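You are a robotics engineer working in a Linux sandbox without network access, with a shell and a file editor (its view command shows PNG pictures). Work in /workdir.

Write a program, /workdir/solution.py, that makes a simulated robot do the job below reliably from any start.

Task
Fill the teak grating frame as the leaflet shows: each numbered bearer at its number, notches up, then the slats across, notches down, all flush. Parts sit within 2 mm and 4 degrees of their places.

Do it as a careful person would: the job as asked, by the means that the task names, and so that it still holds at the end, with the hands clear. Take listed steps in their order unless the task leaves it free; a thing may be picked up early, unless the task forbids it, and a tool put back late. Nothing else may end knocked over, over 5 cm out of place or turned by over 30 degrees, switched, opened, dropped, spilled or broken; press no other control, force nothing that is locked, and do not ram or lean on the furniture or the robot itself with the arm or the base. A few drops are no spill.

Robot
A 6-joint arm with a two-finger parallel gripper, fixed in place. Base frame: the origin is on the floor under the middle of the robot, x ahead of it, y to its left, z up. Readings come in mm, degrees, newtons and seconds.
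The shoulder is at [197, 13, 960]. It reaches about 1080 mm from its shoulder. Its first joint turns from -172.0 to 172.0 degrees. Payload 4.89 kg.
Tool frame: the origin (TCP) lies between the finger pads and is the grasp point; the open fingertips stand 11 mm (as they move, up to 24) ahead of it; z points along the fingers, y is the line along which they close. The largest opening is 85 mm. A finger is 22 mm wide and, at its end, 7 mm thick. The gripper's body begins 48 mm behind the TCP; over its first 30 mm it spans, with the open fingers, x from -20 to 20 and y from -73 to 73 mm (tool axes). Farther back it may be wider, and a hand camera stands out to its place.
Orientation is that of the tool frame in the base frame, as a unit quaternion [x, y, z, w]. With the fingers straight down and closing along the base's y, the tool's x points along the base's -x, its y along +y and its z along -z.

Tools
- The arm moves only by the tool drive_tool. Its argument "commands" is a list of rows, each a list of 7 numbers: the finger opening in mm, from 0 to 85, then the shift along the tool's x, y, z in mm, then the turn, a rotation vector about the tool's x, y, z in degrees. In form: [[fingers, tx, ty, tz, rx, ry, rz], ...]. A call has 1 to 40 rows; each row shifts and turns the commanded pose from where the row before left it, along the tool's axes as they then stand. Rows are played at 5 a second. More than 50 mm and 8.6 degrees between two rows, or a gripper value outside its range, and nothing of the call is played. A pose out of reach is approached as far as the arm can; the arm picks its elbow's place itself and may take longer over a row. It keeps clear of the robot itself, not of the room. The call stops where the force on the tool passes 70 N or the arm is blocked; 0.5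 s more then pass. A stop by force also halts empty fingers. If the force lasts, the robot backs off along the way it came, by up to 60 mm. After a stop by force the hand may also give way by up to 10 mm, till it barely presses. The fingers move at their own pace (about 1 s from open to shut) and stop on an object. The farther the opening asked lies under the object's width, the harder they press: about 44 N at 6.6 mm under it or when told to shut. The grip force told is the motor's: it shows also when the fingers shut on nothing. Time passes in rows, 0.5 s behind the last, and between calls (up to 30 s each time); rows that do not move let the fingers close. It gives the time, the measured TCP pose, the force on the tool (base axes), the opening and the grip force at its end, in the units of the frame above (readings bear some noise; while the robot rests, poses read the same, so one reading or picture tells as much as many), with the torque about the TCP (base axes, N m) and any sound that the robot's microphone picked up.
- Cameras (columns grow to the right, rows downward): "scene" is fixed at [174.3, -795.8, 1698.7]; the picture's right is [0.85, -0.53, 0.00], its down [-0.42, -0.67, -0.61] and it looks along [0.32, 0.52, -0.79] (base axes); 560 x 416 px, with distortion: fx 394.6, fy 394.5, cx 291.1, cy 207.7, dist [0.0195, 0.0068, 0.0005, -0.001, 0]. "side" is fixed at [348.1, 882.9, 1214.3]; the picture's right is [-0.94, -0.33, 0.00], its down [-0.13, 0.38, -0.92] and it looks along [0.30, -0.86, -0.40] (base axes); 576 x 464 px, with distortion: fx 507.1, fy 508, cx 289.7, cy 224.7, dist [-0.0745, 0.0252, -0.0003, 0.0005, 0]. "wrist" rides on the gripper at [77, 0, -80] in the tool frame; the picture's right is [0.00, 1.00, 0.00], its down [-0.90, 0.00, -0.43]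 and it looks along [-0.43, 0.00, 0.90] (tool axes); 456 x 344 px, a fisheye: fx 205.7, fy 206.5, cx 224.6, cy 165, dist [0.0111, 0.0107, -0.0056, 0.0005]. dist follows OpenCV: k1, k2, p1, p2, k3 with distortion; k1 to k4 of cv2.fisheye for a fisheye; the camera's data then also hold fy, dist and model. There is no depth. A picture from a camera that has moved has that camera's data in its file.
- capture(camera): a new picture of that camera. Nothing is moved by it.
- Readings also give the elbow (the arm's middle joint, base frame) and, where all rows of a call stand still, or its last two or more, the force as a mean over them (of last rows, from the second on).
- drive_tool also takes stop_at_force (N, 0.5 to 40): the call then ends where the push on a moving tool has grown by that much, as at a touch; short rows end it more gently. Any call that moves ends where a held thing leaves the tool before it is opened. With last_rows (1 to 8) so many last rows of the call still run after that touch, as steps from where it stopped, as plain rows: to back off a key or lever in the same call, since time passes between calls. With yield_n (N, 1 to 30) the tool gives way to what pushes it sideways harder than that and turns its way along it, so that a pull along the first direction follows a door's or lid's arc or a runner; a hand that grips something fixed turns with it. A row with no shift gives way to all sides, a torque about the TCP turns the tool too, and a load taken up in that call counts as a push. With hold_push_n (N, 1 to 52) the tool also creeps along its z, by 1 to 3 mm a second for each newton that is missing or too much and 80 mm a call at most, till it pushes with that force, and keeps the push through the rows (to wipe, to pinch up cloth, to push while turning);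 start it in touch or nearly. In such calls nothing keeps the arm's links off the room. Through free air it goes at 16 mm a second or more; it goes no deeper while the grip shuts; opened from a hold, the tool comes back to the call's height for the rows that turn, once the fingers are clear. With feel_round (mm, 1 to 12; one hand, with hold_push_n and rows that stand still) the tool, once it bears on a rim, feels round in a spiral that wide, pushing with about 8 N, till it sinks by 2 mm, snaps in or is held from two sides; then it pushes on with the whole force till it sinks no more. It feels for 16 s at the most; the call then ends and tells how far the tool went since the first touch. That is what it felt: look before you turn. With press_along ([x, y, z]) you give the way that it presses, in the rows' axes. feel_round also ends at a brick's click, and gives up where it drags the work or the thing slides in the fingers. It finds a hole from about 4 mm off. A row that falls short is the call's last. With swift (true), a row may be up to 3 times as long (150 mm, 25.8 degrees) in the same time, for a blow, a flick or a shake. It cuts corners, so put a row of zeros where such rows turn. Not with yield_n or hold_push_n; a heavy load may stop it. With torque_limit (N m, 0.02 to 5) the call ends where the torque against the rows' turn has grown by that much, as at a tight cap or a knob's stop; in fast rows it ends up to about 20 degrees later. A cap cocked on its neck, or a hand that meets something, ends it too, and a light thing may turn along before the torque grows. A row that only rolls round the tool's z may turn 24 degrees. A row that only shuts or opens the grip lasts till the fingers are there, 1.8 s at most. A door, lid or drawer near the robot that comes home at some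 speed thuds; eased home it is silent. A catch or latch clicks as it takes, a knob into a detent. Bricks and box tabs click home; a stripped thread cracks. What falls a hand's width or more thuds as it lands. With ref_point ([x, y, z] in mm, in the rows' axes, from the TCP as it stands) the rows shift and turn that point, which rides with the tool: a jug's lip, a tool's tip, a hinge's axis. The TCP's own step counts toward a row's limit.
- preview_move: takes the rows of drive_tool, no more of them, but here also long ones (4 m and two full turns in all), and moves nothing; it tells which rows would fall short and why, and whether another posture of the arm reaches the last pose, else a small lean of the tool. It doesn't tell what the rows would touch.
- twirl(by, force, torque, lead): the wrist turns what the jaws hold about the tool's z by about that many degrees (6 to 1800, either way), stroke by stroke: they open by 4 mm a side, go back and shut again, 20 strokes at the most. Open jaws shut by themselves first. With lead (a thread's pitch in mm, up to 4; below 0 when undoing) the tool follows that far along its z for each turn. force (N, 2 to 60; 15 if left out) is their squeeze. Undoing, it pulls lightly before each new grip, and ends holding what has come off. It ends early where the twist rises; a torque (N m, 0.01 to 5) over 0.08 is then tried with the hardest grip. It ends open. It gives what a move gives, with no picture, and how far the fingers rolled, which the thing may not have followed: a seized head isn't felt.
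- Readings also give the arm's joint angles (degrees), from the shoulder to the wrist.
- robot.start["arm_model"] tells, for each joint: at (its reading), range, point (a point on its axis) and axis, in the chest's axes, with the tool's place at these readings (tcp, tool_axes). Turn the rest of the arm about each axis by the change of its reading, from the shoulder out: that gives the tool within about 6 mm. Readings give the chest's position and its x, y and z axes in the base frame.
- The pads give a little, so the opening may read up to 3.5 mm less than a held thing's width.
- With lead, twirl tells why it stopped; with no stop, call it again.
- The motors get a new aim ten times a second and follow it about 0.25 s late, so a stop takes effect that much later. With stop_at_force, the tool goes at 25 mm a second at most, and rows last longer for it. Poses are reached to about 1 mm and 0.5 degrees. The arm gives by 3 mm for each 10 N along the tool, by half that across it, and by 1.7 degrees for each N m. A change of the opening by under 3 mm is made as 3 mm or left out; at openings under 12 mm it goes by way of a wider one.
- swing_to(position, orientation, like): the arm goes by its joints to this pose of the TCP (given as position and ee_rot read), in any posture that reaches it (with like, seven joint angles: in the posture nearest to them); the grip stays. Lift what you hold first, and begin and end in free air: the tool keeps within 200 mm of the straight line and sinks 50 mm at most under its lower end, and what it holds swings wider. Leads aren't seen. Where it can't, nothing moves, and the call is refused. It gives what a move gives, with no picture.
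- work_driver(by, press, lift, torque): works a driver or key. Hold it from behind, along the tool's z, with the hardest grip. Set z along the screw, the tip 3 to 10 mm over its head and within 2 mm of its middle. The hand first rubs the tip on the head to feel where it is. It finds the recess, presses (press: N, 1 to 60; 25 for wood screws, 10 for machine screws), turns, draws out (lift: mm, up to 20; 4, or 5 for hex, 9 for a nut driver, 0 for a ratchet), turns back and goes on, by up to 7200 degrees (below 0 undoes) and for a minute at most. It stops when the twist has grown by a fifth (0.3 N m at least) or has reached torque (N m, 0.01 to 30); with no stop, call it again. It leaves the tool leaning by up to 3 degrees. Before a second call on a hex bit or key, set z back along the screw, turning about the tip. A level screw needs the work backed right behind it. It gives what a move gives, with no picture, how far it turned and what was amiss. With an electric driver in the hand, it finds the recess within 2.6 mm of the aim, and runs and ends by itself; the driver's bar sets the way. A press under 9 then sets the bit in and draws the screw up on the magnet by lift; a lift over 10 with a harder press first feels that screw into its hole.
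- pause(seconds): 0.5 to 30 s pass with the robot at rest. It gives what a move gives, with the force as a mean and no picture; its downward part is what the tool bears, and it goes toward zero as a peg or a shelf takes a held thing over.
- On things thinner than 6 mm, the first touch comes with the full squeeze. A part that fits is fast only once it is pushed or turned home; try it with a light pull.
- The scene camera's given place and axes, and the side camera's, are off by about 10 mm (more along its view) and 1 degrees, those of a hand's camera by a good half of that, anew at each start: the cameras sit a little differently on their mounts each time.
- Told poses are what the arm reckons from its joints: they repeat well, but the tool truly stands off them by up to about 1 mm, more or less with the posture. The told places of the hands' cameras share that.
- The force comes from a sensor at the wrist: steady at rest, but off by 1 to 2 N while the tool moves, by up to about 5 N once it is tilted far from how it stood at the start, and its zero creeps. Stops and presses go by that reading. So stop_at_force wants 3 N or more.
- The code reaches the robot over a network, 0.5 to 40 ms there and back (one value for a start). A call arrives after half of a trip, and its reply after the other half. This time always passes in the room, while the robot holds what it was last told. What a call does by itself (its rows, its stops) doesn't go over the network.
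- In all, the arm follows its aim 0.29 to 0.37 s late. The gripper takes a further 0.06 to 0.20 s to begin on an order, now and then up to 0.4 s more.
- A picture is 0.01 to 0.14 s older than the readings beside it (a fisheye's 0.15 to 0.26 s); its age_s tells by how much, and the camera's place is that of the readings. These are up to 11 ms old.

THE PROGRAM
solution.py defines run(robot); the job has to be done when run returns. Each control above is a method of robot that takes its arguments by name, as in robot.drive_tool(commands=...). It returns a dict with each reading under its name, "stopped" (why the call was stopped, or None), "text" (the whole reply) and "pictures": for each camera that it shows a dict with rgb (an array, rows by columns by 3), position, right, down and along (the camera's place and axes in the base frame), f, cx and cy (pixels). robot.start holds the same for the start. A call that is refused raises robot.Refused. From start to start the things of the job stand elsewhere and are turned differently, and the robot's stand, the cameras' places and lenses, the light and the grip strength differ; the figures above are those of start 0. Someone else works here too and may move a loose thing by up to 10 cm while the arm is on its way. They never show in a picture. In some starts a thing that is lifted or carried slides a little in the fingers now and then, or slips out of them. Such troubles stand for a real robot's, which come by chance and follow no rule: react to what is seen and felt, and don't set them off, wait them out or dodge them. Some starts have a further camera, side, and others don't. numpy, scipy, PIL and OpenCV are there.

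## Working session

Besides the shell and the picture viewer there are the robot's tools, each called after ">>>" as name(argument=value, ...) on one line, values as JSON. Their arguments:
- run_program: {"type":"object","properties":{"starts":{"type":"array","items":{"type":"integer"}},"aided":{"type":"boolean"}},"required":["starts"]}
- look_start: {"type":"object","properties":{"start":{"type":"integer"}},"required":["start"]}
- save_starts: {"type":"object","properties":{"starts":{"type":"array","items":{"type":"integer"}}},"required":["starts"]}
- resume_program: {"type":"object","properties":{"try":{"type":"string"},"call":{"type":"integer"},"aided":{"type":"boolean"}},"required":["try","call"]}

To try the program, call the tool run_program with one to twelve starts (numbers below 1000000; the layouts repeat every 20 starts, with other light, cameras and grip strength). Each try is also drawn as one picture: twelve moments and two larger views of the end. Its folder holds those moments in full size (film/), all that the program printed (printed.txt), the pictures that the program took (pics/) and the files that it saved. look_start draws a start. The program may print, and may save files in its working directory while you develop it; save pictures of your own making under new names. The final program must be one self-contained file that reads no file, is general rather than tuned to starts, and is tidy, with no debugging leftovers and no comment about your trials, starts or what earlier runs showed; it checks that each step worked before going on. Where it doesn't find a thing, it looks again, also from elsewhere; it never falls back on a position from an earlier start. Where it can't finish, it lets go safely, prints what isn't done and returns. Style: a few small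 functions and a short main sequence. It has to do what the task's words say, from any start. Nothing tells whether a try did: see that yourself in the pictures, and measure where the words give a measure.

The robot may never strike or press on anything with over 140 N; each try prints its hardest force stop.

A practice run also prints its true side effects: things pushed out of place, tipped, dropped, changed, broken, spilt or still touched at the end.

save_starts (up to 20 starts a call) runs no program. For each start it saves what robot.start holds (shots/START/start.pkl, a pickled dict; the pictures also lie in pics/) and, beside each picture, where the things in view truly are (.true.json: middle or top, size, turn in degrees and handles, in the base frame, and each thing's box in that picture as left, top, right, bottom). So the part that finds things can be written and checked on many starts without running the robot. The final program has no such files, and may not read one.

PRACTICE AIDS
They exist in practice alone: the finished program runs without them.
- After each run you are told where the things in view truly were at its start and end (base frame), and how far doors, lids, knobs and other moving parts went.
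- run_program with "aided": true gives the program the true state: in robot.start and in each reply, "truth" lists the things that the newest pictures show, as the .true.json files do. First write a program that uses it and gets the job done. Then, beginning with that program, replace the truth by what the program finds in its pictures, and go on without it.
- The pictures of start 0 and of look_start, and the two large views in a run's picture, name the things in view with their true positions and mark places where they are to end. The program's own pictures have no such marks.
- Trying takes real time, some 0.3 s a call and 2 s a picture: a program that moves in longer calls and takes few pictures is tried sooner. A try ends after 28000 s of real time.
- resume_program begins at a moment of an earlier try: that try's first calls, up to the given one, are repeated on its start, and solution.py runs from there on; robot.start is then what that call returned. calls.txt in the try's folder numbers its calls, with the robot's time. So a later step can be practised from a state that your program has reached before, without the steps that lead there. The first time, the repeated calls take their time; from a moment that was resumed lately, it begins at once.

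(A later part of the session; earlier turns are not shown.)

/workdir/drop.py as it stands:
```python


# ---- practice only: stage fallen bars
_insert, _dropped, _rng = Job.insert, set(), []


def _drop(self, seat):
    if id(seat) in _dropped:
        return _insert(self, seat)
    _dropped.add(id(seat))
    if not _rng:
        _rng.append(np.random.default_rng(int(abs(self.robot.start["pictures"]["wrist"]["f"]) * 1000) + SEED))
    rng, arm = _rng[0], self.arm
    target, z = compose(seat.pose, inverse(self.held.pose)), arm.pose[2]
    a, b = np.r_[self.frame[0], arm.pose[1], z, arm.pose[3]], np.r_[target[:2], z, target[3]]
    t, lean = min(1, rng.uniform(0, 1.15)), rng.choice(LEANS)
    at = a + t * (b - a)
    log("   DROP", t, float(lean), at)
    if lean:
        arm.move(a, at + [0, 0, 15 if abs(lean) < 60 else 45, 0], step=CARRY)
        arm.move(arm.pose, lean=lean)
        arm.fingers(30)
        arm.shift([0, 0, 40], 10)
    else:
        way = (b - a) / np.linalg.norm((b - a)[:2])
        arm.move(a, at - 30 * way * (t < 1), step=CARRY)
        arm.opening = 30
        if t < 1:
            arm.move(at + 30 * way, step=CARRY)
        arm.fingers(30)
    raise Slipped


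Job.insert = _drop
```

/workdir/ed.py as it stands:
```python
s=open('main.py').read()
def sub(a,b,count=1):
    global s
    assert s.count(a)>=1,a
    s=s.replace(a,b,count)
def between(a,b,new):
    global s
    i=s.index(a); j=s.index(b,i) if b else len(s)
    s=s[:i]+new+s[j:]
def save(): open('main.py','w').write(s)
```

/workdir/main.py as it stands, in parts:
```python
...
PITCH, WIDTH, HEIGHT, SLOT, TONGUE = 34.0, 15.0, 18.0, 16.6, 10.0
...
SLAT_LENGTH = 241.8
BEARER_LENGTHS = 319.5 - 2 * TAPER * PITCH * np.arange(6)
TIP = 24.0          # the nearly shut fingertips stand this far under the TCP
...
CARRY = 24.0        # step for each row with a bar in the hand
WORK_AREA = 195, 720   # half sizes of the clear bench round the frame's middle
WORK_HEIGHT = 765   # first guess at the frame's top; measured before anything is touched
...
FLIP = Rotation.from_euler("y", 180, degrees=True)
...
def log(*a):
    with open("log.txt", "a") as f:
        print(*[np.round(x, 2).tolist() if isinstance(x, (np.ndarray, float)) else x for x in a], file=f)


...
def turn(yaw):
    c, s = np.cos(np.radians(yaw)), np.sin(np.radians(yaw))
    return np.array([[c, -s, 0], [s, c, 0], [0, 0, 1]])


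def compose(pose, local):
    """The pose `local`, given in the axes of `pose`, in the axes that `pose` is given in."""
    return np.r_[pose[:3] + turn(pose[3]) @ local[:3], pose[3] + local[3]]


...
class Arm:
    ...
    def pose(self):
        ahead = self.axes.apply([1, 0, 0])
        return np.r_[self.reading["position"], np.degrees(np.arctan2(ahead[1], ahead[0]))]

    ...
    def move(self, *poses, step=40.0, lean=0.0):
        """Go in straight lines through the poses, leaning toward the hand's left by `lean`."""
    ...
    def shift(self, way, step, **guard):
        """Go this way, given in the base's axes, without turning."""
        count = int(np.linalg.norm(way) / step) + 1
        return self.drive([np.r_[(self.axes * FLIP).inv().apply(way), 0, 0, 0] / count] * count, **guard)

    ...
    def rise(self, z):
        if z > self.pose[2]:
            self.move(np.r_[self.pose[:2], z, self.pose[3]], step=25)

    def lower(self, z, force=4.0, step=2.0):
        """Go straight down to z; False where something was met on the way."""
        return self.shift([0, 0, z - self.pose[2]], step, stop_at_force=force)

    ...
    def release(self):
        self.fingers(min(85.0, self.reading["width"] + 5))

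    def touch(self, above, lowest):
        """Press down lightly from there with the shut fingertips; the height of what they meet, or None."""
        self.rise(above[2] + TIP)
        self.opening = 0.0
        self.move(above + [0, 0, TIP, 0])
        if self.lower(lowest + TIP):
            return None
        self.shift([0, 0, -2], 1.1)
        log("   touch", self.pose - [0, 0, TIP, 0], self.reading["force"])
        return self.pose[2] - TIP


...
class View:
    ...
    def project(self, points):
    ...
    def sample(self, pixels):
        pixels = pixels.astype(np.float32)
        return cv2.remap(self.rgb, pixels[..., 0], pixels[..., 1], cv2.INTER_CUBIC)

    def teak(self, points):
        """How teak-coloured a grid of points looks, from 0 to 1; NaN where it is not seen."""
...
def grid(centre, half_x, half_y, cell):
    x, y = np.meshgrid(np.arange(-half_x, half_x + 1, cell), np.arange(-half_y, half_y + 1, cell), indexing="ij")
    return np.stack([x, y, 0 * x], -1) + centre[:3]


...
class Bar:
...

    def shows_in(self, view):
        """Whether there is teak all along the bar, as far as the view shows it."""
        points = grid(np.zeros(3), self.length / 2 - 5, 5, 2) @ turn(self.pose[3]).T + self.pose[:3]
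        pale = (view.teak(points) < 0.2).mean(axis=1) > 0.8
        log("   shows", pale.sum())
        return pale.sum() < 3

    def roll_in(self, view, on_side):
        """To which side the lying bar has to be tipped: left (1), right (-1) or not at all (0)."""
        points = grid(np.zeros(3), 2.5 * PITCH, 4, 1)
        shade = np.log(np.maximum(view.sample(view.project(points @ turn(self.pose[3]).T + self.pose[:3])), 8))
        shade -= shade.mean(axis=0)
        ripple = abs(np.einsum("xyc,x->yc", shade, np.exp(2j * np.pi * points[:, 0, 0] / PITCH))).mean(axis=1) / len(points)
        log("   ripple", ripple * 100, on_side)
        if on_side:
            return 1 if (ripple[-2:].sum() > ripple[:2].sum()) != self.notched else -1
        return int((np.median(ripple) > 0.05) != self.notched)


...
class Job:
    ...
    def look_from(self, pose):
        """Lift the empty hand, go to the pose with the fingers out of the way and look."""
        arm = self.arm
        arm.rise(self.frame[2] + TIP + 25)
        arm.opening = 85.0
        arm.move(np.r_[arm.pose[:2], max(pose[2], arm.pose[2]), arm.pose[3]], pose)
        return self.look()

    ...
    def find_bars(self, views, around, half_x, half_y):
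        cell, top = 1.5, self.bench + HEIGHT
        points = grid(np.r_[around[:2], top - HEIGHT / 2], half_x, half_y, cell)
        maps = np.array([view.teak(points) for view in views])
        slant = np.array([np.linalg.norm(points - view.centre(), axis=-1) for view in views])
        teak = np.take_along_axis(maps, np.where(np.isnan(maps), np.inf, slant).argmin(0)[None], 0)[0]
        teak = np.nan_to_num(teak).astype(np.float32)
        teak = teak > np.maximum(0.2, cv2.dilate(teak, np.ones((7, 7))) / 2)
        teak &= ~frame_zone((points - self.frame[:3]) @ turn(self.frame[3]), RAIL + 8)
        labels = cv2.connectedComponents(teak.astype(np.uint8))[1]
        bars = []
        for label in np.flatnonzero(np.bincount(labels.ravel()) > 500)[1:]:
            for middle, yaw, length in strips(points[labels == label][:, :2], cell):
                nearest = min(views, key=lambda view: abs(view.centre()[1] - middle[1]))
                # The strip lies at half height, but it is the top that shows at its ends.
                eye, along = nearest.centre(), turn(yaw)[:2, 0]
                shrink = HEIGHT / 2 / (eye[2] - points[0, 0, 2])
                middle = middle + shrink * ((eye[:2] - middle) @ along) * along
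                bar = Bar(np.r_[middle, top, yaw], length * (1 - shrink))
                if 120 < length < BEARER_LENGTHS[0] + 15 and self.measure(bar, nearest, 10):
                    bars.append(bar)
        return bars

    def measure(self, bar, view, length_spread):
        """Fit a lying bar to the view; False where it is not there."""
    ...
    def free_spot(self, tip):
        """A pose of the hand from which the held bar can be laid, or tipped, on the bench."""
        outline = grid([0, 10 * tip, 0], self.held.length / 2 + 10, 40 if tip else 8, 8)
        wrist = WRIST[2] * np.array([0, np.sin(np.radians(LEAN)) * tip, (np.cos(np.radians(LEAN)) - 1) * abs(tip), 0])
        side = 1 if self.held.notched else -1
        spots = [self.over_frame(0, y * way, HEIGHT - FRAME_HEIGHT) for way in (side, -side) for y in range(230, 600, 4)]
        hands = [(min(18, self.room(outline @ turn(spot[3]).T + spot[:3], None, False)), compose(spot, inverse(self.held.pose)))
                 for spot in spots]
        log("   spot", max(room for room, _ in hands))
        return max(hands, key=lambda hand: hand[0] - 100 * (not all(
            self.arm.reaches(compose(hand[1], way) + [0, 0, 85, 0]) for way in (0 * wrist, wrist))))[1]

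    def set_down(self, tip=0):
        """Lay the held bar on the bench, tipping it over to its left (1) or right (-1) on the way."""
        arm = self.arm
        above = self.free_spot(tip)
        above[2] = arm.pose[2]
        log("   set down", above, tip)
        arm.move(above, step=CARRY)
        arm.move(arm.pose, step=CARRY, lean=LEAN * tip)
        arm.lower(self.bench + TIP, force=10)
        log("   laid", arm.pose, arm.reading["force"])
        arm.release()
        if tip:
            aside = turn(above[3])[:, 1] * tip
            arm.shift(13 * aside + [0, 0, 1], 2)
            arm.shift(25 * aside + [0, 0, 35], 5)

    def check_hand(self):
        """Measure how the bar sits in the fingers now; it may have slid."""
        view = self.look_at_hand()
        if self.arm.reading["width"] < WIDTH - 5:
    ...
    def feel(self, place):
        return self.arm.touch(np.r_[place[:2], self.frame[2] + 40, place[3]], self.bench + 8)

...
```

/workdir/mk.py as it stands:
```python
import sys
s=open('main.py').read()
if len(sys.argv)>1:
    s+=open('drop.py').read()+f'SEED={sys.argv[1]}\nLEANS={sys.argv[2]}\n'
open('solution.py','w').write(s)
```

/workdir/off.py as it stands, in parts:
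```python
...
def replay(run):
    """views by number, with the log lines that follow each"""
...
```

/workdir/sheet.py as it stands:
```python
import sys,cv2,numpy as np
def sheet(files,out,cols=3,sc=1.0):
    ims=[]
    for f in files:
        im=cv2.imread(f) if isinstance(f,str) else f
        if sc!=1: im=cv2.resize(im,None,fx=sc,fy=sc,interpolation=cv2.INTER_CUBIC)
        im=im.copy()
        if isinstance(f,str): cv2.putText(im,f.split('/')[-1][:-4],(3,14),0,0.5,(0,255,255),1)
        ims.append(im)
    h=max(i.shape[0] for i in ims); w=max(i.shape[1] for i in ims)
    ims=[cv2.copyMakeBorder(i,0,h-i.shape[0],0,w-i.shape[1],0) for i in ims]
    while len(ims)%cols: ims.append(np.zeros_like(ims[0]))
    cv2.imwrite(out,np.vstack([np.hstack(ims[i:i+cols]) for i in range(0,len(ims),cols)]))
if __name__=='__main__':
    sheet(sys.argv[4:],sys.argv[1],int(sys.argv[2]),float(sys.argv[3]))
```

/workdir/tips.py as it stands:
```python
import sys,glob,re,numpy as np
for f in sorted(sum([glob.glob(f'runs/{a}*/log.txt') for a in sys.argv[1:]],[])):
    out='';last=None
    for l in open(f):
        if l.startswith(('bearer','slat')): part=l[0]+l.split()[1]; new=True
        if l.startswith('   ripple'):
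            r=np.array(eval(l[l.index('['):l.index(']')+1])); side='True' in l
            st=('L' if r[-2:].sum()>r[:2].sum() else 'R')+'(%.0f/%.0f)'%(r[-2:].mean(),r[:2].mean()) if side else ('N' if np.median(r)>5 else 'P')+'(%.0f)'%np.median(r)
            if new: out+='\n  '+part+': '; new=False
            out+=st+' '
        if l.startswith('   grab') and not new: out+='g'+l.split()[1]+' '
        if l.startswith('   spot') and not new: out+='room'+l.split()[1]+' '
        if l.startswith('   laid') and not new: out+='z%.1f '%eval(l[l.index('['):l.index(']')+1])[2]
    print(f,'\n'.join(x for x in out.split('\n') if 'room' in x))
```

View /workdir/v/ends.png

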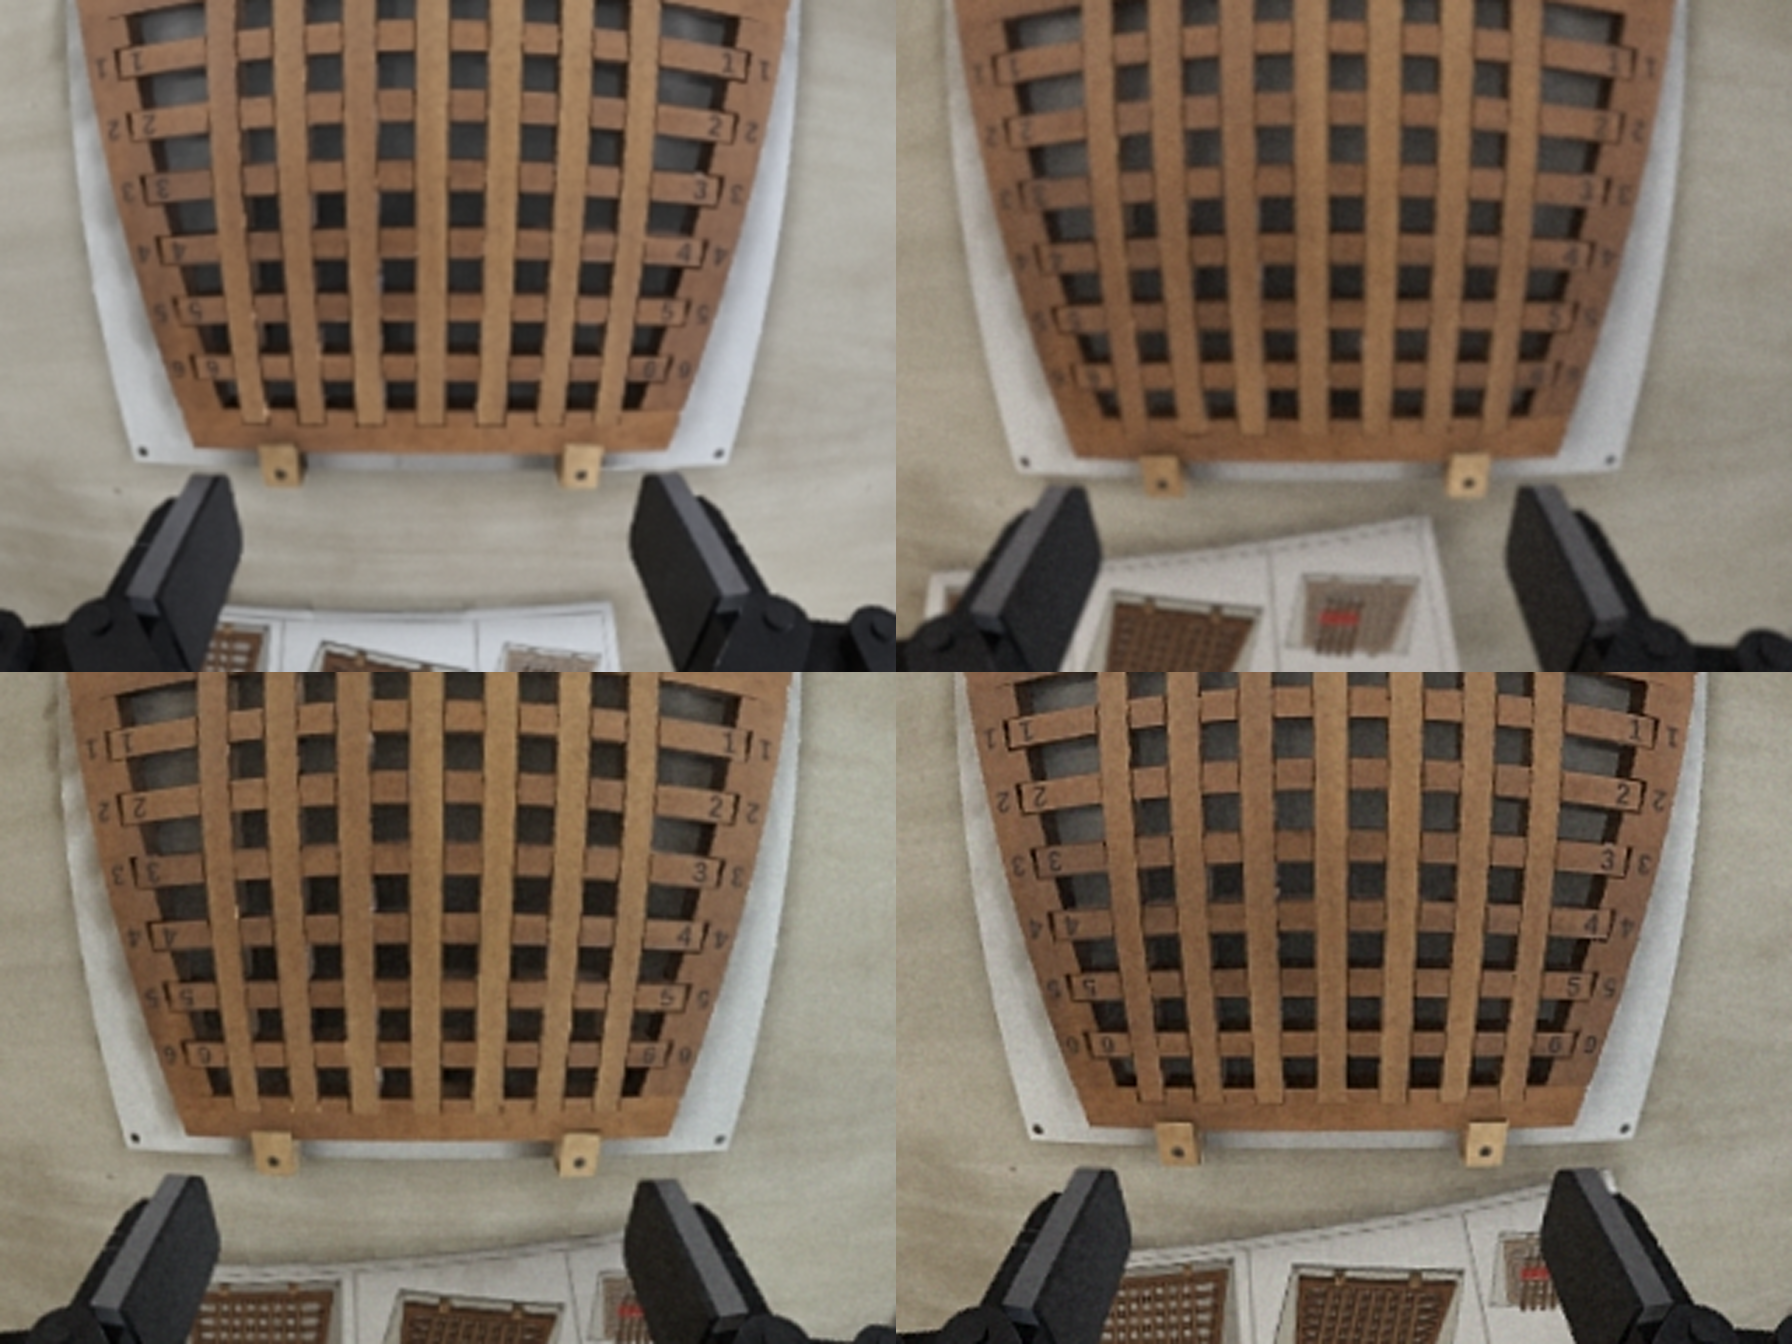

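```bash
cd /workdir; cp main.py main_v4.py; python3 - <<'EOF'
from ed import *
import ed
sub('''    def touch(self, above, lowest):''','''    def release_sweeping(self, way):
        """Let go in the middle of a sideways sweep, so that the trailing finger nudges the bar."""
        row = [*map(float, (self.axes * FLIP).inv().apply(way) / 8), 0, 0, 0]
        self.opening = self.reading["width"] + 3.3
        self.reading = self.robot.drive_tool(commands=[[0, *row]] * 2 + [[self.opening, *row]] * 6)

    def touch(self, above, lowest):''')
sub('''        arm.release()
        if tip:
            aside = turn(above[3])[:, 1] * tip
            arm.shift(13 * aside + [0, 0, 1], 2)
            arm.shift(25 * aside + [0, 0, 35], 5)
''','''        if tip:
            aside = turn(above[3])[:, 1] * tip
            arm.release_sweeping(24 * aside)
            arm.shift(25 * aside + [0, 0, 35], 5)
        else:
            arm.release()
''')
sub("grid([0, 10 * tip, 0], self.held.length / 2 + 10, 40 if tip else 8, 8)","grid([0, 15 * tip, 0], self.held.length / 2 + 10, 44 if tip else 8, 8)")
between("    def shows_in(self, view):","    def roll_in",'''    def patch(self, half_length, half_width, cell):
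        """A grid of points over the bar's top, by length and width."""
        return grid(np.zeros(3), half_length, half_width, cell) @ turn(self.pose[3]).T + self.pose[:3]

    def shows_in(self, view):
        """Whether there is teak all along the bar, as far as the view shows it."""
        pale = (view.teak(self.patch(self.length / 2 - 5, 5, 2)) < 0.2).mean(axis=1) > 0.8
        log("   shows", pale.sum())
        return pale.sum() < 3

    def stands_out_in(self, view):
        """Whether it is about as teak-coloured as anything beside it, which a shadow is not."""
        lines = np.nan_to_num(view.teak(self.patch(self.length / 2 - 5, 25, 2))).mean(axis=0)
        return lines[10:16].mean() > 0.55 * lines.max()

''')
sub('''        points = grid(np.zeros(3), 2.5 * PITCH, 4, 1)
        shade = np.log(np.maximum(view.sample(view.project(points @ turn(self.pose[3]).T + self.pose[:3])), 8))
        shade -= shade.mean(axis=0)
        ripple = abs(np.einsum("xyc,x->yc", shade, np.exp(2j * np.pi * points[:, 0, 0] / PITCH))).mean(axis=1) / len(points)
''','''        shade = np.log(np.maximum(view.sample(view.project(self.patch(2.5 * PITCH, 4, 1))), 8))
        wave = np.exp(2j * np.pi * np.arange(len(shade)) / PITCH) / len(shade)
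        ripple = abs(np.einsum("xyc,x->yc", shade - shade.mean(axis=0), wave)).mean(axis=1)
''')
sub('''                if 120 < length < BEARER_LENGTHS[0] + 15 and self.measure(bar, nearest, 10):
                    bars.append(bar)
''','''                plausible = 120 < length < BEARER_LENGTHS[0] + 15 and abs(middle[1] - self.frame[1]) < WORK_AREA[1]
                if plausible and self.measure(bar, nearest, 10) and bar.stands_out_in(nearest):
                    bars.append(bar)
''')
sub("WORK_AREA = 195, 720","WORK_AREA = 195, 690")
save()
EOF
python3 -c "import main"; python3 mk.py 5 '[0,0,55,-55,55,-55]'; tail -3 solution.py
```

```text
Job.insert = _drop
SEED=5
LEANS=[0,0,55,-55,55,-55]
```

>>> run_program(starts=[19,6])

```text
start 19: the program ran to its end; ended at 1907 s after 1002 calls; force stops 0; side effects: none; picture: runs/024_start19/film.png
truly, at the start (base frame, mm): grating bearer middle [685.0, 378.0, 749.0], turned -1.0 degrees; grating bearer middle [629.0, 555.0, 749.0], turned -4.0 degrees; grating bearer middle [698.0, 286.0, 749.0], turned 5.0 degrees; grating bearer middle [637.0, 414.0, 749.0], turned 1.0 degrees; grating bearer middle [629.0, 334.0, 749.0], turned 1.0 degrees; grating bearer middle [709.0, 503.0, 749.0], turned 3.0 degrees; grating slat middle [604.0, -188.0, 749.0], turned 1.0 degrees; grating slat middle [717.0, -224.0, 749.0], turned -1.0 degrees; grating slat middle [720.0, -267.0, 749.0], turned -178.0 degrees; grating slat middle [643.0, -305.0, 749.0], turned 0.0 degrees; grating slat middle [687.0, -351.0, 749.0], turned -1.0 degrees; grating slat middle [658.0, -398.0, 749.0], turned 1.0 degrees; grating slat middle [609.0, -543.0, 749.0], turned -20.0 degrees
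truly, at the end (base frame, mm): grating bearer middle [567.0, 50.0, 758.0], turned 90.0 degrees; grating bearer middle [601.0, 50.0, 758.0], turned 90.0 degrees; grating bearer middle [635.0, 50.0, 758.0], turned 90.0 degrees; grating bearer middle [669.0, 50.0, 758.0], turned 90.0 degrees; grating bearer middle [703.0, 50.0, 758.0], turned 90.0 degrees; grating bearer middle [737.0, 50.0, 758.0], turned 90.0 degrees; grating slat middle [652.0, 152.0, 758.0], turned 0.0 degrees; grating slat middle [652.0, 118.0, 758.0], turned 0.0 degrees; grating slat middle [652.0, 84.0, 758.0], turned 180.0 degrees; grating slat middle [652.0, 50.0, 758.0], turned 0.0 degrees; grating slat middle [652.0, 16.0, 758.0], turned 0.0 degrees; grating slat middle [652.0, -18.0, 758.0], turned 0.0 degrees; grating slat middle [652.0, -52.0, 758.0], turned 0.0 degrees; leaflet middle [1017.0, 44.0, 873.0], turned -77.0 degrees

start 6: the program ran to its end; ended at 2495 s after 1298 calls; force stops 0; side effects: none; picture: runs/024_start6/film.png
truly, at the start (base frame, mm): grating bearer middle [647.0, 273.0, 749.0], turned 1.0 degrees; grating bearer middle [681.0, 423.0, 749.0], turned -179.0 degrees; grating bearer middle [629.0, 184.0, 749.0], turned -4.0 degrees; grating bearer middle [711.0, 314.0, 749.0], turned -179.0 degrees; grating bearer middle [667.0, 227.0, 749.0], turned -1.0 degrees; grating bearer middle [637.0, 356.0, 749.0], turned -1.0 degrees; grating slat middle [657.0, -282.0, 749.0], turned -3.0 degrees; grating slat middle [602.0, -327.0, 749.0], turned -1.0 degrees; grating slat middle [642.0, -373.0, 749.0], turned -3.0 degrees; grating slat middle [657.0, -414.0, 749.0], turned 0.0 degrees; grating slat middle [595.0, -453.0, 749.0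], turned 3.0 degrees; grating slat middle [650.0, -490.0, 749.0], turned 0.0 degrees; grating slat middle [630.0, -623.0, 749.0], turned -47.0 degrees
truly, at the end (base frame, mm): grating bearer middle [567.0, -50.0, 758.0], turned 90.0 degrees; grating bearer middle [601.0, -50.0, 758.0], turned -90.0 degrees; grating bearer middle [635.0, -50.0, 758.0], turned 90.0 degrees; grating bearer middle [669.0, -50.0, 758.0], turned -90.0 degrees; grating bearer middle [703.0, -50.0, 758.0], turned 90.0 degrees; grating bearer middle [737.0, -50.0, 758.0], turned 90.0 degrees; grating slat middle [652.0, 52.0, 758.0], turned 0.0 degrees; grating slat middle [652.0, 18.0, 758.0], turned 0.0 degrees; grating slat middle [652.0, -16.0, 758.0], turned 0.0 degrees; grating slat middle [652.0, -122.0, 763.0], turned 0.0 degrees; grating slat middle [595.0, -453.0, 749.0], turned 3.0 degrees; grating slat middle [650.0, -490.0, 749.0], turned 0.0 degrees; grating slat middle [630.0, -623.0, 749.0], turned -47.0 degrees; leaflet middle [969.0, -130.0, 873.0], turned -87.0 degrees
Stopped: a bar would not go in
Not in the frame: slat 4, slat 5, slat 6, slat 7
```

```bash
cd /workdir; python3 st.py 024; python3 tips.py 024; awk '/^slat 4/{p=1} p' runs/024_start6/log.txt | grep -v "^view\|settle\|shows" | head -150 | cut -c1-150
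```

```text
024_start19  b1:DROP|r(top 3.9)g10DOWN|r|f4,0,in b2:DROP|rg14DOWN|rg8TIP|r|f5,2,0,in b3:DROP|rg14DOWN|r|f5,0,in b4:DROP|rg14DOWN|rg7TIP|r|f0,in b5:DROP|rg14DOWN|rg8TIP|r|f1,in b6:DROP|r|f0,in s1:DROP|r|f11,0,in s2:DROP|r(top 15.1)g14DOWN|r|f1,in s3:DROP|r|f1,in s4:DROP|r(top 15.1)g15DOWN|rg7TIP|r|f0,in s5:DROP|rg6TIP|r|f0,in s6:DROP|r|f0,in s7:DROP|r|f3,0,in | hand [ 0.01 -0.07 -0.55 -0.05] [0.49 0.08 0.75 0.1 ]
024_start6  b1:DROP|r(top 5.1)g14DOWN|r|f8,0,in b2:DROP|rg13DOWN|rg7TIP|r|f9,3,0,in b3:DROP|rg14DOWN|rg7TIP|r|f9,0,in b4:DROP|rg13DOWN|rg7TIP|r|f1,in b5:DROP|rg13DOWN|r|fSTOP|r|f15,5,2,in b6:DROP|r|f-0,in s1:DROP|r|f1,in s2:DROP|r(top 14.9)g15DOWN|r|f2,0,in s3:DROP|rg6TIP|r|f4,0,in s4:DROP|r(top 7.1)g8|r(top 6.5)g7|r(top 6.5)g7|r(top 6.6)g7STOP|r(top 6.8)g7|r(top 6.8)g7|r(top 6.8)g7|r(top 6.7)g7|r(top 6.8)g7|r(top 6.4)g7|r(top 6.6)g7|r(top 6.7)g7|r(top 6.6)g7|r(top 6.6)g7|r(top 6.7)g7|r(top 6.6)g7|r(top 6.8)g7|r(top 6.6)g7|r(top 6.8)g7|r(top 6.7)g7|r(top 6.7)g7|r(top 6.6)g7|r(top 6.6)g7 | hand [0.39 0.76 0.06 0.06] [0.46 0.07 0.25 0.08]
runs/024_start19/log.txt   b2: L(26/0) g7.5 room18 z769.7 N(17) 
  b4: R(1/31) g6.7 room18 z770.0 N(19) 
  b5: L(28/0) g7.6 room18 z769.4 N(18) 
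  s4: R(1/22) g7.1 room18 z769.9 P(0) 
  s5: L(27/0) g6.2 room18 z771.0 P(1) 
runs/024_start6/log.txt   b2: L(26/1) g7.1 room18 z768.5 N(20) 
  b3: R(0/37) g7.3 room18 z768.6 N(20) 
  b4: L(25/0) g7.4 room18 z769.0 N(23) 
  s3: L(31/0) g6.4 room18 z770.0 P(0) 
slat 4 1484.4
   inspect [657.36, -413.04, 757.5, -0.02] 241.56 1 [656.77, -412.65, 757.5, 0.1, 240.73]
   plan [27.0, 0.0, -18.5, 0.0] 10.68
   measure [657.02, -412.42, 757.5, -0.01, 241.8] 1.0 1.0
   grip 15.1 [27.02, 0.0, -18.2, -0.0]
   DROP 0.87 55.0 [628.32, -96.37, 822.6, 0.06]
RETRY False 1507.6
   stray 0.32 [638.9, -120.3, 766.5, 0.0]
   stray 0.29 [638.9, -120.3, 766.5, 0.0]
   stray 0.25 [638.9, -120.3, 766.5, 0.0]
   touch [639.2, -120.3, 773.6, 0.0] [-1.1, -0.1, 4.7]
   press 7.1
   grab 7.5
RETRY False 1544.5
   stray 0.32 [638.2, -119.8, 766.5, 0.0]
   stray 0.29 [638.2, -119.8, 766.5, 0.0]
   stray 0.24 [651.7, -119.8, 766.5, 0.0]
   touch [652.0, -119.6, 773.0, 0.34] [-1.2, 0.1, 4.8]
   press 6.5
   grab 6.7
RETRY False 1582.7
   stray 0.33 [637.5, -119.4, 766.5, 0.0]
   stray 0.28 [636.0, -119.4, 766.5, 0.0]
   stray 0.25 [639.0, -119.4, 766.5, 0.0]
   touch [639.3, -119.6, 773.0, 0.11] [-0.8, -0.5, 5.6]
   press 6.5
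   touch [603.0, -118.7, 773.2, -0.34] [-2.3, 0.0, 6.0]
   grab 7.2
RETRY False 1627.6
   stray 0.28 [638.1, -119.6, 766.5, 0.0]
   stray 0.29 [639.6, -119.6, 766.5, 0.0]
   stray 0.25 [638.1, -119.6, 766.5, 0.0]
   touch [638.7, -119.6, 773.1, 0.23] [-1.1, -1.8, 6.1]
   press 6.6
   touch [674.7, -120.3, 773.1, -0.23] [-0.9, -0.4, 4.9]
   grab 6.8
   STOP stopped in row 2: the held thing left the tool; the commanded pose is now the measured one [675.2, -121.1, 797.3, -0.23]
RETRY False 1670.8
   stray 0.35 [637.7, -119.6, 766.5, 0.0]
   stray 0.28 [639.2, -119.6, 766.5, 0.0]
   stray 0.25 [637.7, -119.6, 766.5, 0.0]
   touch [637.9, -120.1, 773.3, 0.23] [-1.6, -0.3, 5.8]
   press 6.8
   touch [565.4, -119.7, 773.2, -0.23] [-1.7, 0.2, 4.9]
   grab 6.9
RETRY False 1715.0
   stray 0.22 [639.9, -120.7, 766.5, 0.0]
   stray 0.29 [633.9, -119.2, 766.5, 0.0]
   stray 0.24 [636.9, -119.2, 766.5, 0.0]
   touch [636.6, -119.4, 773.3, -0.34] [-1.8, -0.5, 5.2]
   press 6.8
   touch [709.5, -119.4, 773.3, -0.23] [-1.3, -0.6, 4.6]
   grab 7.2
RETRY False 1758.9
   stray 0.37 [635.4, -119.4, 766.5, 0.0]
   stray 0.28 [638.4, -119.4, 766.5, 0.0]
   stray 0.25 [639.9, -119.4, 766.5, 0.0]
   touch [640.6, -119.1, 773.3, 0.0] [-1.7, -0.4, 4.8]
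   press 6.8
   touch [533.3, -119.5, 773.1, -0.11] [-1.5, -0.3, 6.4]
   grab 6.9
RETRY False 1802.8
   stray 0.16 [635.9, -119.4, 766.5, 0.0]
   stray 0.27 [637.4, -119.4, 766.5, 0.0]
   stray 0.25 [637.4, -119.4, 766.5, 0.0]
   touch [637.9, -119.9, 773.2, -0.11] [-1.9, -0.1, 4.8]
   press 6.7
   touch [744.5, -119.2, 773.2, -0.23] [-1.1, -0.6, 5.2]
   grab 7.1
RETRY False 1846.7
   stray 0.33 [636.9, -119.6, 766.5, 0.0]
   stray 0.28 [638.4, -119.6, 766.5, 0.0]
   stray 0.25 [633.9, -119.6, 766.5, 0.0]
   touch [634.0, -119.8, 773.3, 0.23] [-1.3, -0.2, 5.1]
   press 6.8
   touch [634.0, -119.7, 773.3, -0.23] [-1.5, -1.2, 4.7]
   grab 7.3
RETRY False 1890.1
   stray 0.31 [637.9, -119.5, 766.5, 0.0]
   stray 0.28 [637.9, -119.5, 766.5, 0.0]
   stray 0.24 [636.4, -119.5, 766.5, 0.0]
   touch [636.8, -120.2, 772.9, -0.0] [-1.3, -0.6, 5.2]
   press 6.4
   touch [637.0, -119.8, 773.1, -0.0] [-1.6, -0.7, 5.3]
   grab 6.9
RETRY False 1932.6
   stray 0.31 [633.3, -119.6, 766.5, 0.0]
   stray 0.28 [637.8, -119.6, 766.5, 0.0]
   stray 0.25 [637.8, -119.6, 766.5, 0.0]
   touch [637.6, -119.5, 773.1, 0.0] [-1.3, -0.6, 5.5]
   press 6.6
   touch [601.4, -119.8, 773.0, 0.0] [-1.1, -0.8, 5.2]
   grab 7.0
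RETRY False 1974.4
   stray 0.27 [639.4, -119.4, 766.5, 0.0]
   stray 0.28 [637.9, -119.4, 766.5, 0.0]
   stray 0.24 [637.9, -119.4, 766.5, 0.0]
   touch [637.9, -119.2, 773.2, 0.23] [-1.7, -0.1, 5.5]
   press 6.7
   touch [674.6, -119.9, 773.0, -0.23] [-0.9, -0.2, 4.9]
   grab 6.9
RETRY False 2016.4
   stray 0.36 [636.1, -119.4, 766.5, 0.0]
   stray 0.27 [634.6, -119.4, 766.5, 0.0]
   stray 0.24 [637.6, -119.4, 766.5, 0.0]
   touch [637.9, -119.9, 773.1, 0.23] [-1.1, 0.4, 4.5]
   press 6.6
   touch [565.7, -119.4, 773.1, -0.34] [-0.7, -0.5, 5.4]
   grab 6.9
RETRY False 2059.1
   stray 0.2 [634.0, -119.2, 766.5, 0.0]
   stray 0.26 [662.5, -119.2, 766.5, 0.0]
   stray 0.28 [626.5, -119.2, 766.5, 0.0]
   touch [626.2, -119.6, 773.1, -0.23] [-0.9, -0.6, 5.2]
   press 6.6
   touch [699.4, -118.8, 773.4, -0.23] [-0.8, 0.2, 5.2]
   grab 7.1
RETRY False 2102.2
   stray 0.37 [637.3, -121.0, 766.5, 0.0]
   stray 0.27 [638.8, -119.5, 766.5, 0.0]
   stray 0.23 [662.8, -121.0, 766.5, 0.0]
   touch [662.9, -121.0, 773.2, 0.11] [-0.9, 0.4, 4.6]
   press 6.7
   touch [555.6, -120.8, 773.0, 0.11] [-0.4, 0.2, 5.8]
   grab 6.7
RETRY False 2145.7
   stray 0.19 [639.0, -119.9, 766.5, 0.0]
   stray 0.27 [640.5, -119.9, 766.5, 0.0]
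   stray 0.25 [639.0, -119.9, 766.5, 0.0]
   touch [638.8, -119.9, 773.1, 0.11] [-0.6, 0.4, 4.4]
   press 6.6
   touch [746.0, -120.5, 773.0, 0.23] [-0.7, 0.3, 4.3]
   grab 6.9
RETRY False 2189.4
   stray 0.34 [637.5, -119.6, 766.5, 0.0]
   stray 0.27 [639.0, -119.6, 766.5, 0.0]
   stray 0.24 [663.0, -119.6, 766.5, 0.0]
   touch [663.1, -120.0, 773.3, -0.34] [-1.0, 0.9, 4.4]
   press 6.8
   touch [663.1, -119.8, 773.0, 0.23] [-0.8, 0.5, 4.4]
   grab 6.9
RETRY False 2232.5
   stray 0.34 [638.0, -119.6, 766.5, 0.0]
   stray 0.28 [638.0, -119.6, 766.5, 0.0]
   stray 0.24 [638.0, -119.6, 766.5, 0.0]
   touch [638.9, -119.9, 773.1, -0.34] [-0.9, 0.5, 4.8]
   press 6.6
   touch [638.4, -119.8, 773.1, 0.23] [-0.6, -0.3, 5.1]
   grab 6.9
RETRY False 2276.6
```

View /workdir/runs/024_start6/film.png

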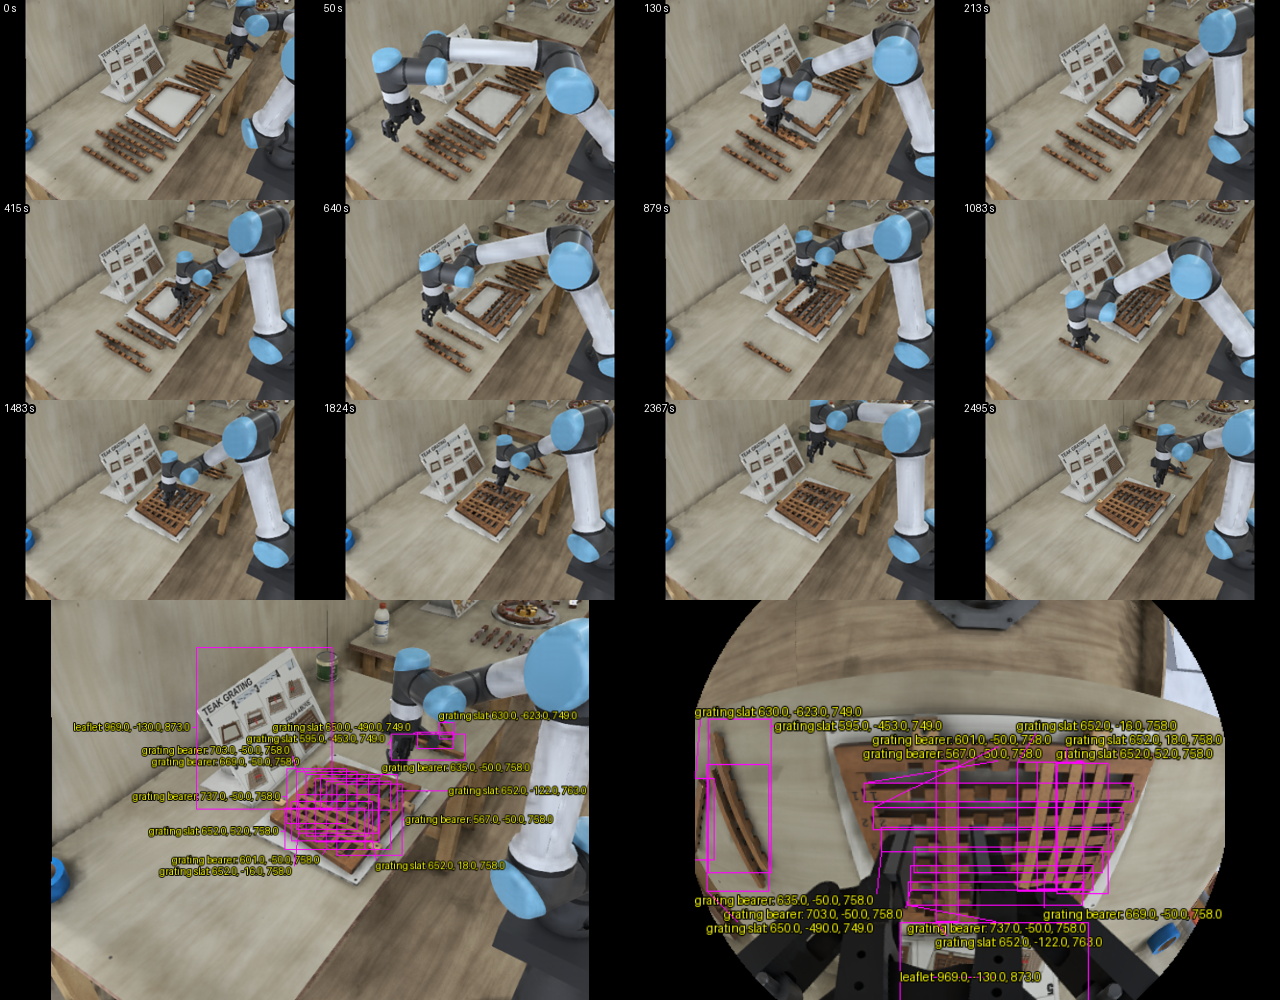

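```bash
cd /workdir; head -c 600 runs/024_start6/calls.txt; echo; awk '$0 ~ /15[0-4][0-9]\.[0-9]/' runs/024_start6/calls.txt | cut -c1-220 | head -40; python3 - <<'EOF'
from off import *
n,V=replay('024_start6')
ks=[k for k,v in V.items() if v.part.startswith('slat 4') ] if False else [k for k,v in V.items() if v.part and v.part.startswith('slat 4')]
print(ks[:8], n)
ims=[cv2.resize(V[k].lens['rgb'][40:300,90:360,::-1],None,fx=3,fy=3,interpolation=cv2.INTER_CUBIC) for k in (ks[4],ks[7])]
cv2.imwrite('v/j.png',np.hstack(ims))
EOF
```

```text
1 1.2 s drive_tool
2 3.7 s drive_tool
3 4.7 s drive_tool
4 4.7 s capture
5 6.8 s drive_tool
6 7.8 s drive_tool
7 7.8 s capture
8 10.4 s drive_tool
9 15.7 s drive_tool
10 16.9 s drive_tool
11 18.1 s drive_tool
12 20.0 s drive_tool
13 21.0 s drive_tool
14 21.0 s capture
15 22.9 s drive_tool
16 23.9 s drive_tool
17 23.9 s capture
18 26.0 s drive_tool
19 27.0 s drive_tool
20 27.0 s capture
21 30.1 s drive_tool
22 31.1 s drive_tool
23 31.1 s capture
24 33.4 s drive_tool
25 34.5 s drive_tool
26 34.5 s capture
27 36.4 s drive_tool
28 37.4 s drive_tool
29 37.4 s capture
30 39.0 s drive_tool
31 40.0 s 
798 1502.2 s drive_tool
799 1504.4 s drive_tool
800 1505.8 s drive_tool
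801 1507.6 s drive_tool
802 1510.1 s drive_tool
803 1511.1 s drive_tool
804 1511.1 s capture
805 1516.6 s drive_tool
806 1517.6 s drive_tool
807 1517.6 s capture
808 1522.8 s drive_tool
809 1523.8 s drive_tool
810 1523.8 s capture
811 1529.6 s drive_tool
812 1533.9 s drive_tool
813 1535.1 s drive_tool
814 1536.1 s drive_tool
815 1537.6 s drive_tool
816 1540.4 s drive_tool
817 1542.0 s drive_tool
818 1544.5 s drive_tool
819 1545.5 s drive_tool
820 1547.5 s drive_tool
821 1548.5 s drive_tool
822 1548.6 s capture
[125, 126, 127, 128, 129, 130, 131, 132] [651.83 -49.16 766.5    0.05   0.05   0.51   0.21   6.92   0.48   3.22]
```

View /workdir/v/j.png

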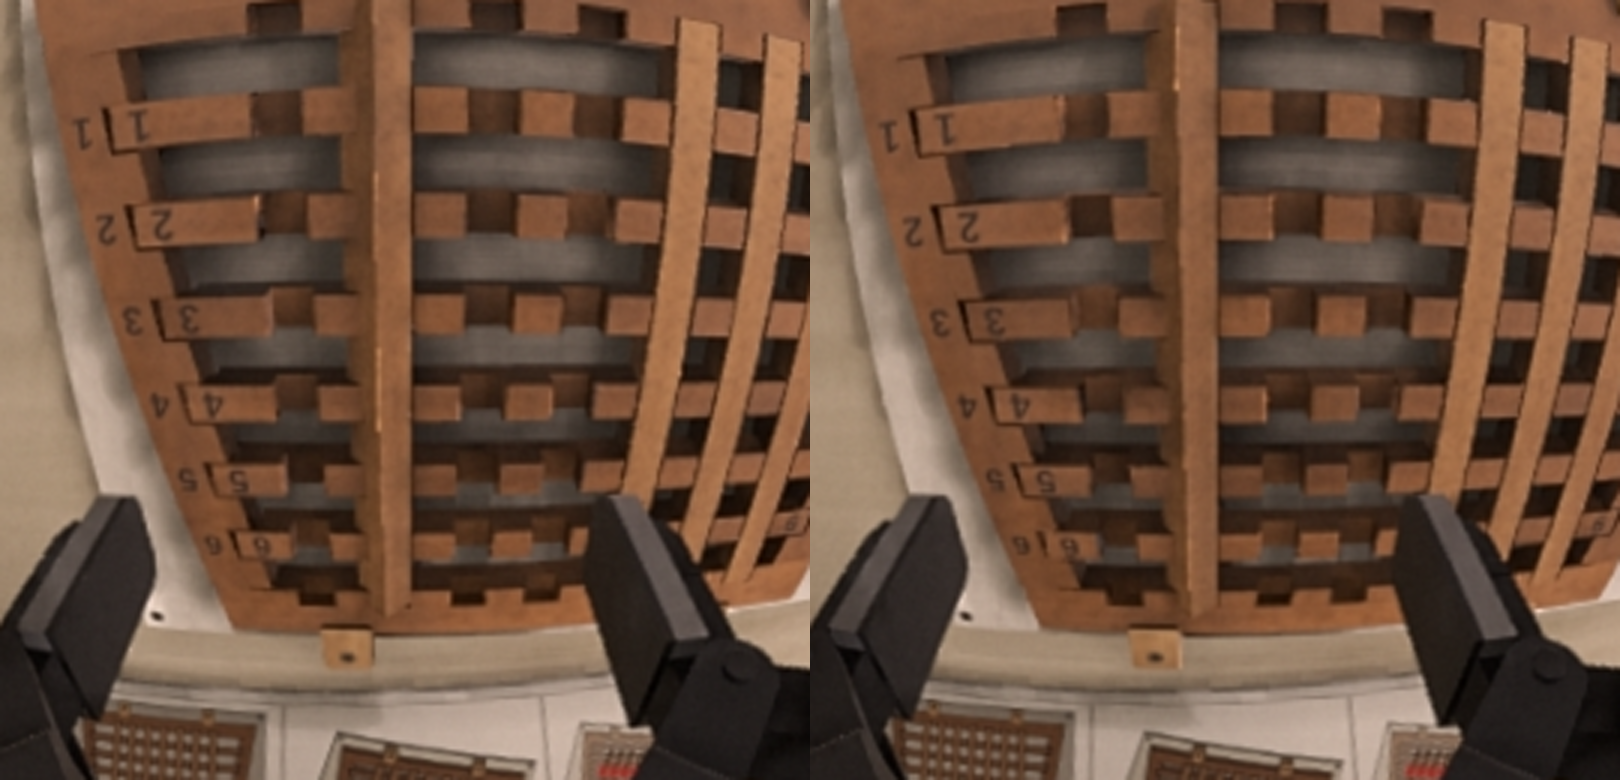

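```bash
cd /workdir; cat > exp.py <<'EOF'


def run(robot):
    job = Job.__new__(Job)
    arm = Arm.__new__(Arm); arm.robot, arm.reading, arm.opening = robot, robot.start, 30.0
    arm.base = np.array([60., 0, 960])
    job.robot, job.arm, job.mounts, job.misses = robot, arm, [], 0
    n = np.array([651.83, -49.16, 766.5, 0.05, 0.05, 0.51, 0.21, 6.92, 0.48, 3.22]); job.frame, job.fix = n[:4], n[4:]
    job.loose, job.empty, job.filled = [], [], []
    bar = Bar(np.array([640, -119.6, 766.5, 0]), SLAT_LENGTH)
    job.look_from(bar.pose + [0, 0, 120, 0])
    print("top", job.feel(bar.pose) - 766.5)
    for side in SIDES:
        start = compose(bar.pose, np.array([0, -side * 22, TIP + 1.5, 0]))
        arm.rise(start[2] + 15)
        arm.move(start + [0, 0, 15, 0])
        arm.lower(start[2])
        ok = arm.shift([0, side * 26, 0], 2, stop_at_force=FORCE)
        print(side, ok, arm.pose.round(1), arm.reading["force"])
        job.look_from(bar.pose + [0, 0, 120, 0])
        print("top", job.feel(bar.pose) - 766.5)
EOF
(cat main.py exp.py; echo "SIDES=[-1,1,-1]; FORCE=20") > solution.py
```

```text
(no output)
```

>>> resume_program(try="024_start6", call=801)

```text
start 6: the program ran to its end; ended at 1573 s after 39 calls; force stops 0; side effects: grate slat3 is still touched; picture: runs/025_start6/film.png
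truly, at the start (base frame, mm): grating bearer middle [647.0, 273.0, 749.0], turned 1.0 degrees; grating bearer middle [681.0, 423.0, 749.0], turned -179.0 degrees; grating bearer middle [629.0, 184.0, 749.0], turned -4.0 degrees; grating bearer middle [711.0, 314.0, 749.0], turned -179.0 degrees; grating bearer middle [667.0, 227.0, 749.0], turned -1.0 degrees; grating bearer middle [637.0, 356.0, 749.0], turned -1.0 degrees; grating slat middle [657.0, -282.0, 749.0], turned -3.0 degrees; grating slat middle [602.0, -327.0, 749.0], turned -1.0 degrees; grating slat middle [642.0, -373.0, 749.0], turned -3.0 degrees; grating slat middle [657.0, -414.0, 749.0], turned 0.0 degrees; grating slat middle [595.0, -453.0, 749.0], turned 3.0 degrees; grating slat middle [650.0, -490.0, 749.0], turned 0.0 degrees; grating slat middle [630.0, -623.0, 749.0], turned -47.0 degrees
truly, at the end (base frame, mm): grating bearer middle [567.0, -50.0, 758.0], turned 90.0 degrees; grating bearer middle [601.0, -50.0, 758.0], turned -90.0 degrees; grating bearer middle [635.0, -50.0, 758.0], turned 90.0 degrees; grating bearer middle [669.0, -50.0, 758.0], turned -90.0 degrees; grating bearer middle [703.0, -50.0, 758.0], turned 90.0 degrees; grating bearer middle [737.0, -50.0, 758.0], turned 90.0 degrees; grating slat middle [652.0, 52.0, 758.0], turned 0.0 degrees; grating slat middle [652.0, 18.0, 758.0], turned 0.0 degrees; grating slat middle [652.0, -16.0, 758.0], turned 0.0 degrees; grating slat middle [652.0, -124.0, 763.0], turned 0.0 degrees; grating slat middle [595.0, -453.0, 749.0], turned 3.0 degrees; grating slat middle [650.0, -490.0, 749.0], turned 0.0 degrees; grating slat middle [630.0, -623.0, 749.0], turned -47.0 degrees; leaflet middle [969.0, -130.0, 873.0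], turned -87.0 degrees
top 7.0
-1 False [ 6.404e+02 -1.136e+02  7.943e+02 -1.000e-01] [-1.3, 2.0, 4.1]
top 7.2999999999999545
1 True [ 6.409e+02 -1.174e+02  7.965e+02  3.000e-01] [-0.7, -6.4, 10.4]
top 5.7999999999999545
-1 False [ 640.  -116.4  797.1   -0. ] [-0.4, 1.1, 2.8]
top 7.2000000000000455
```

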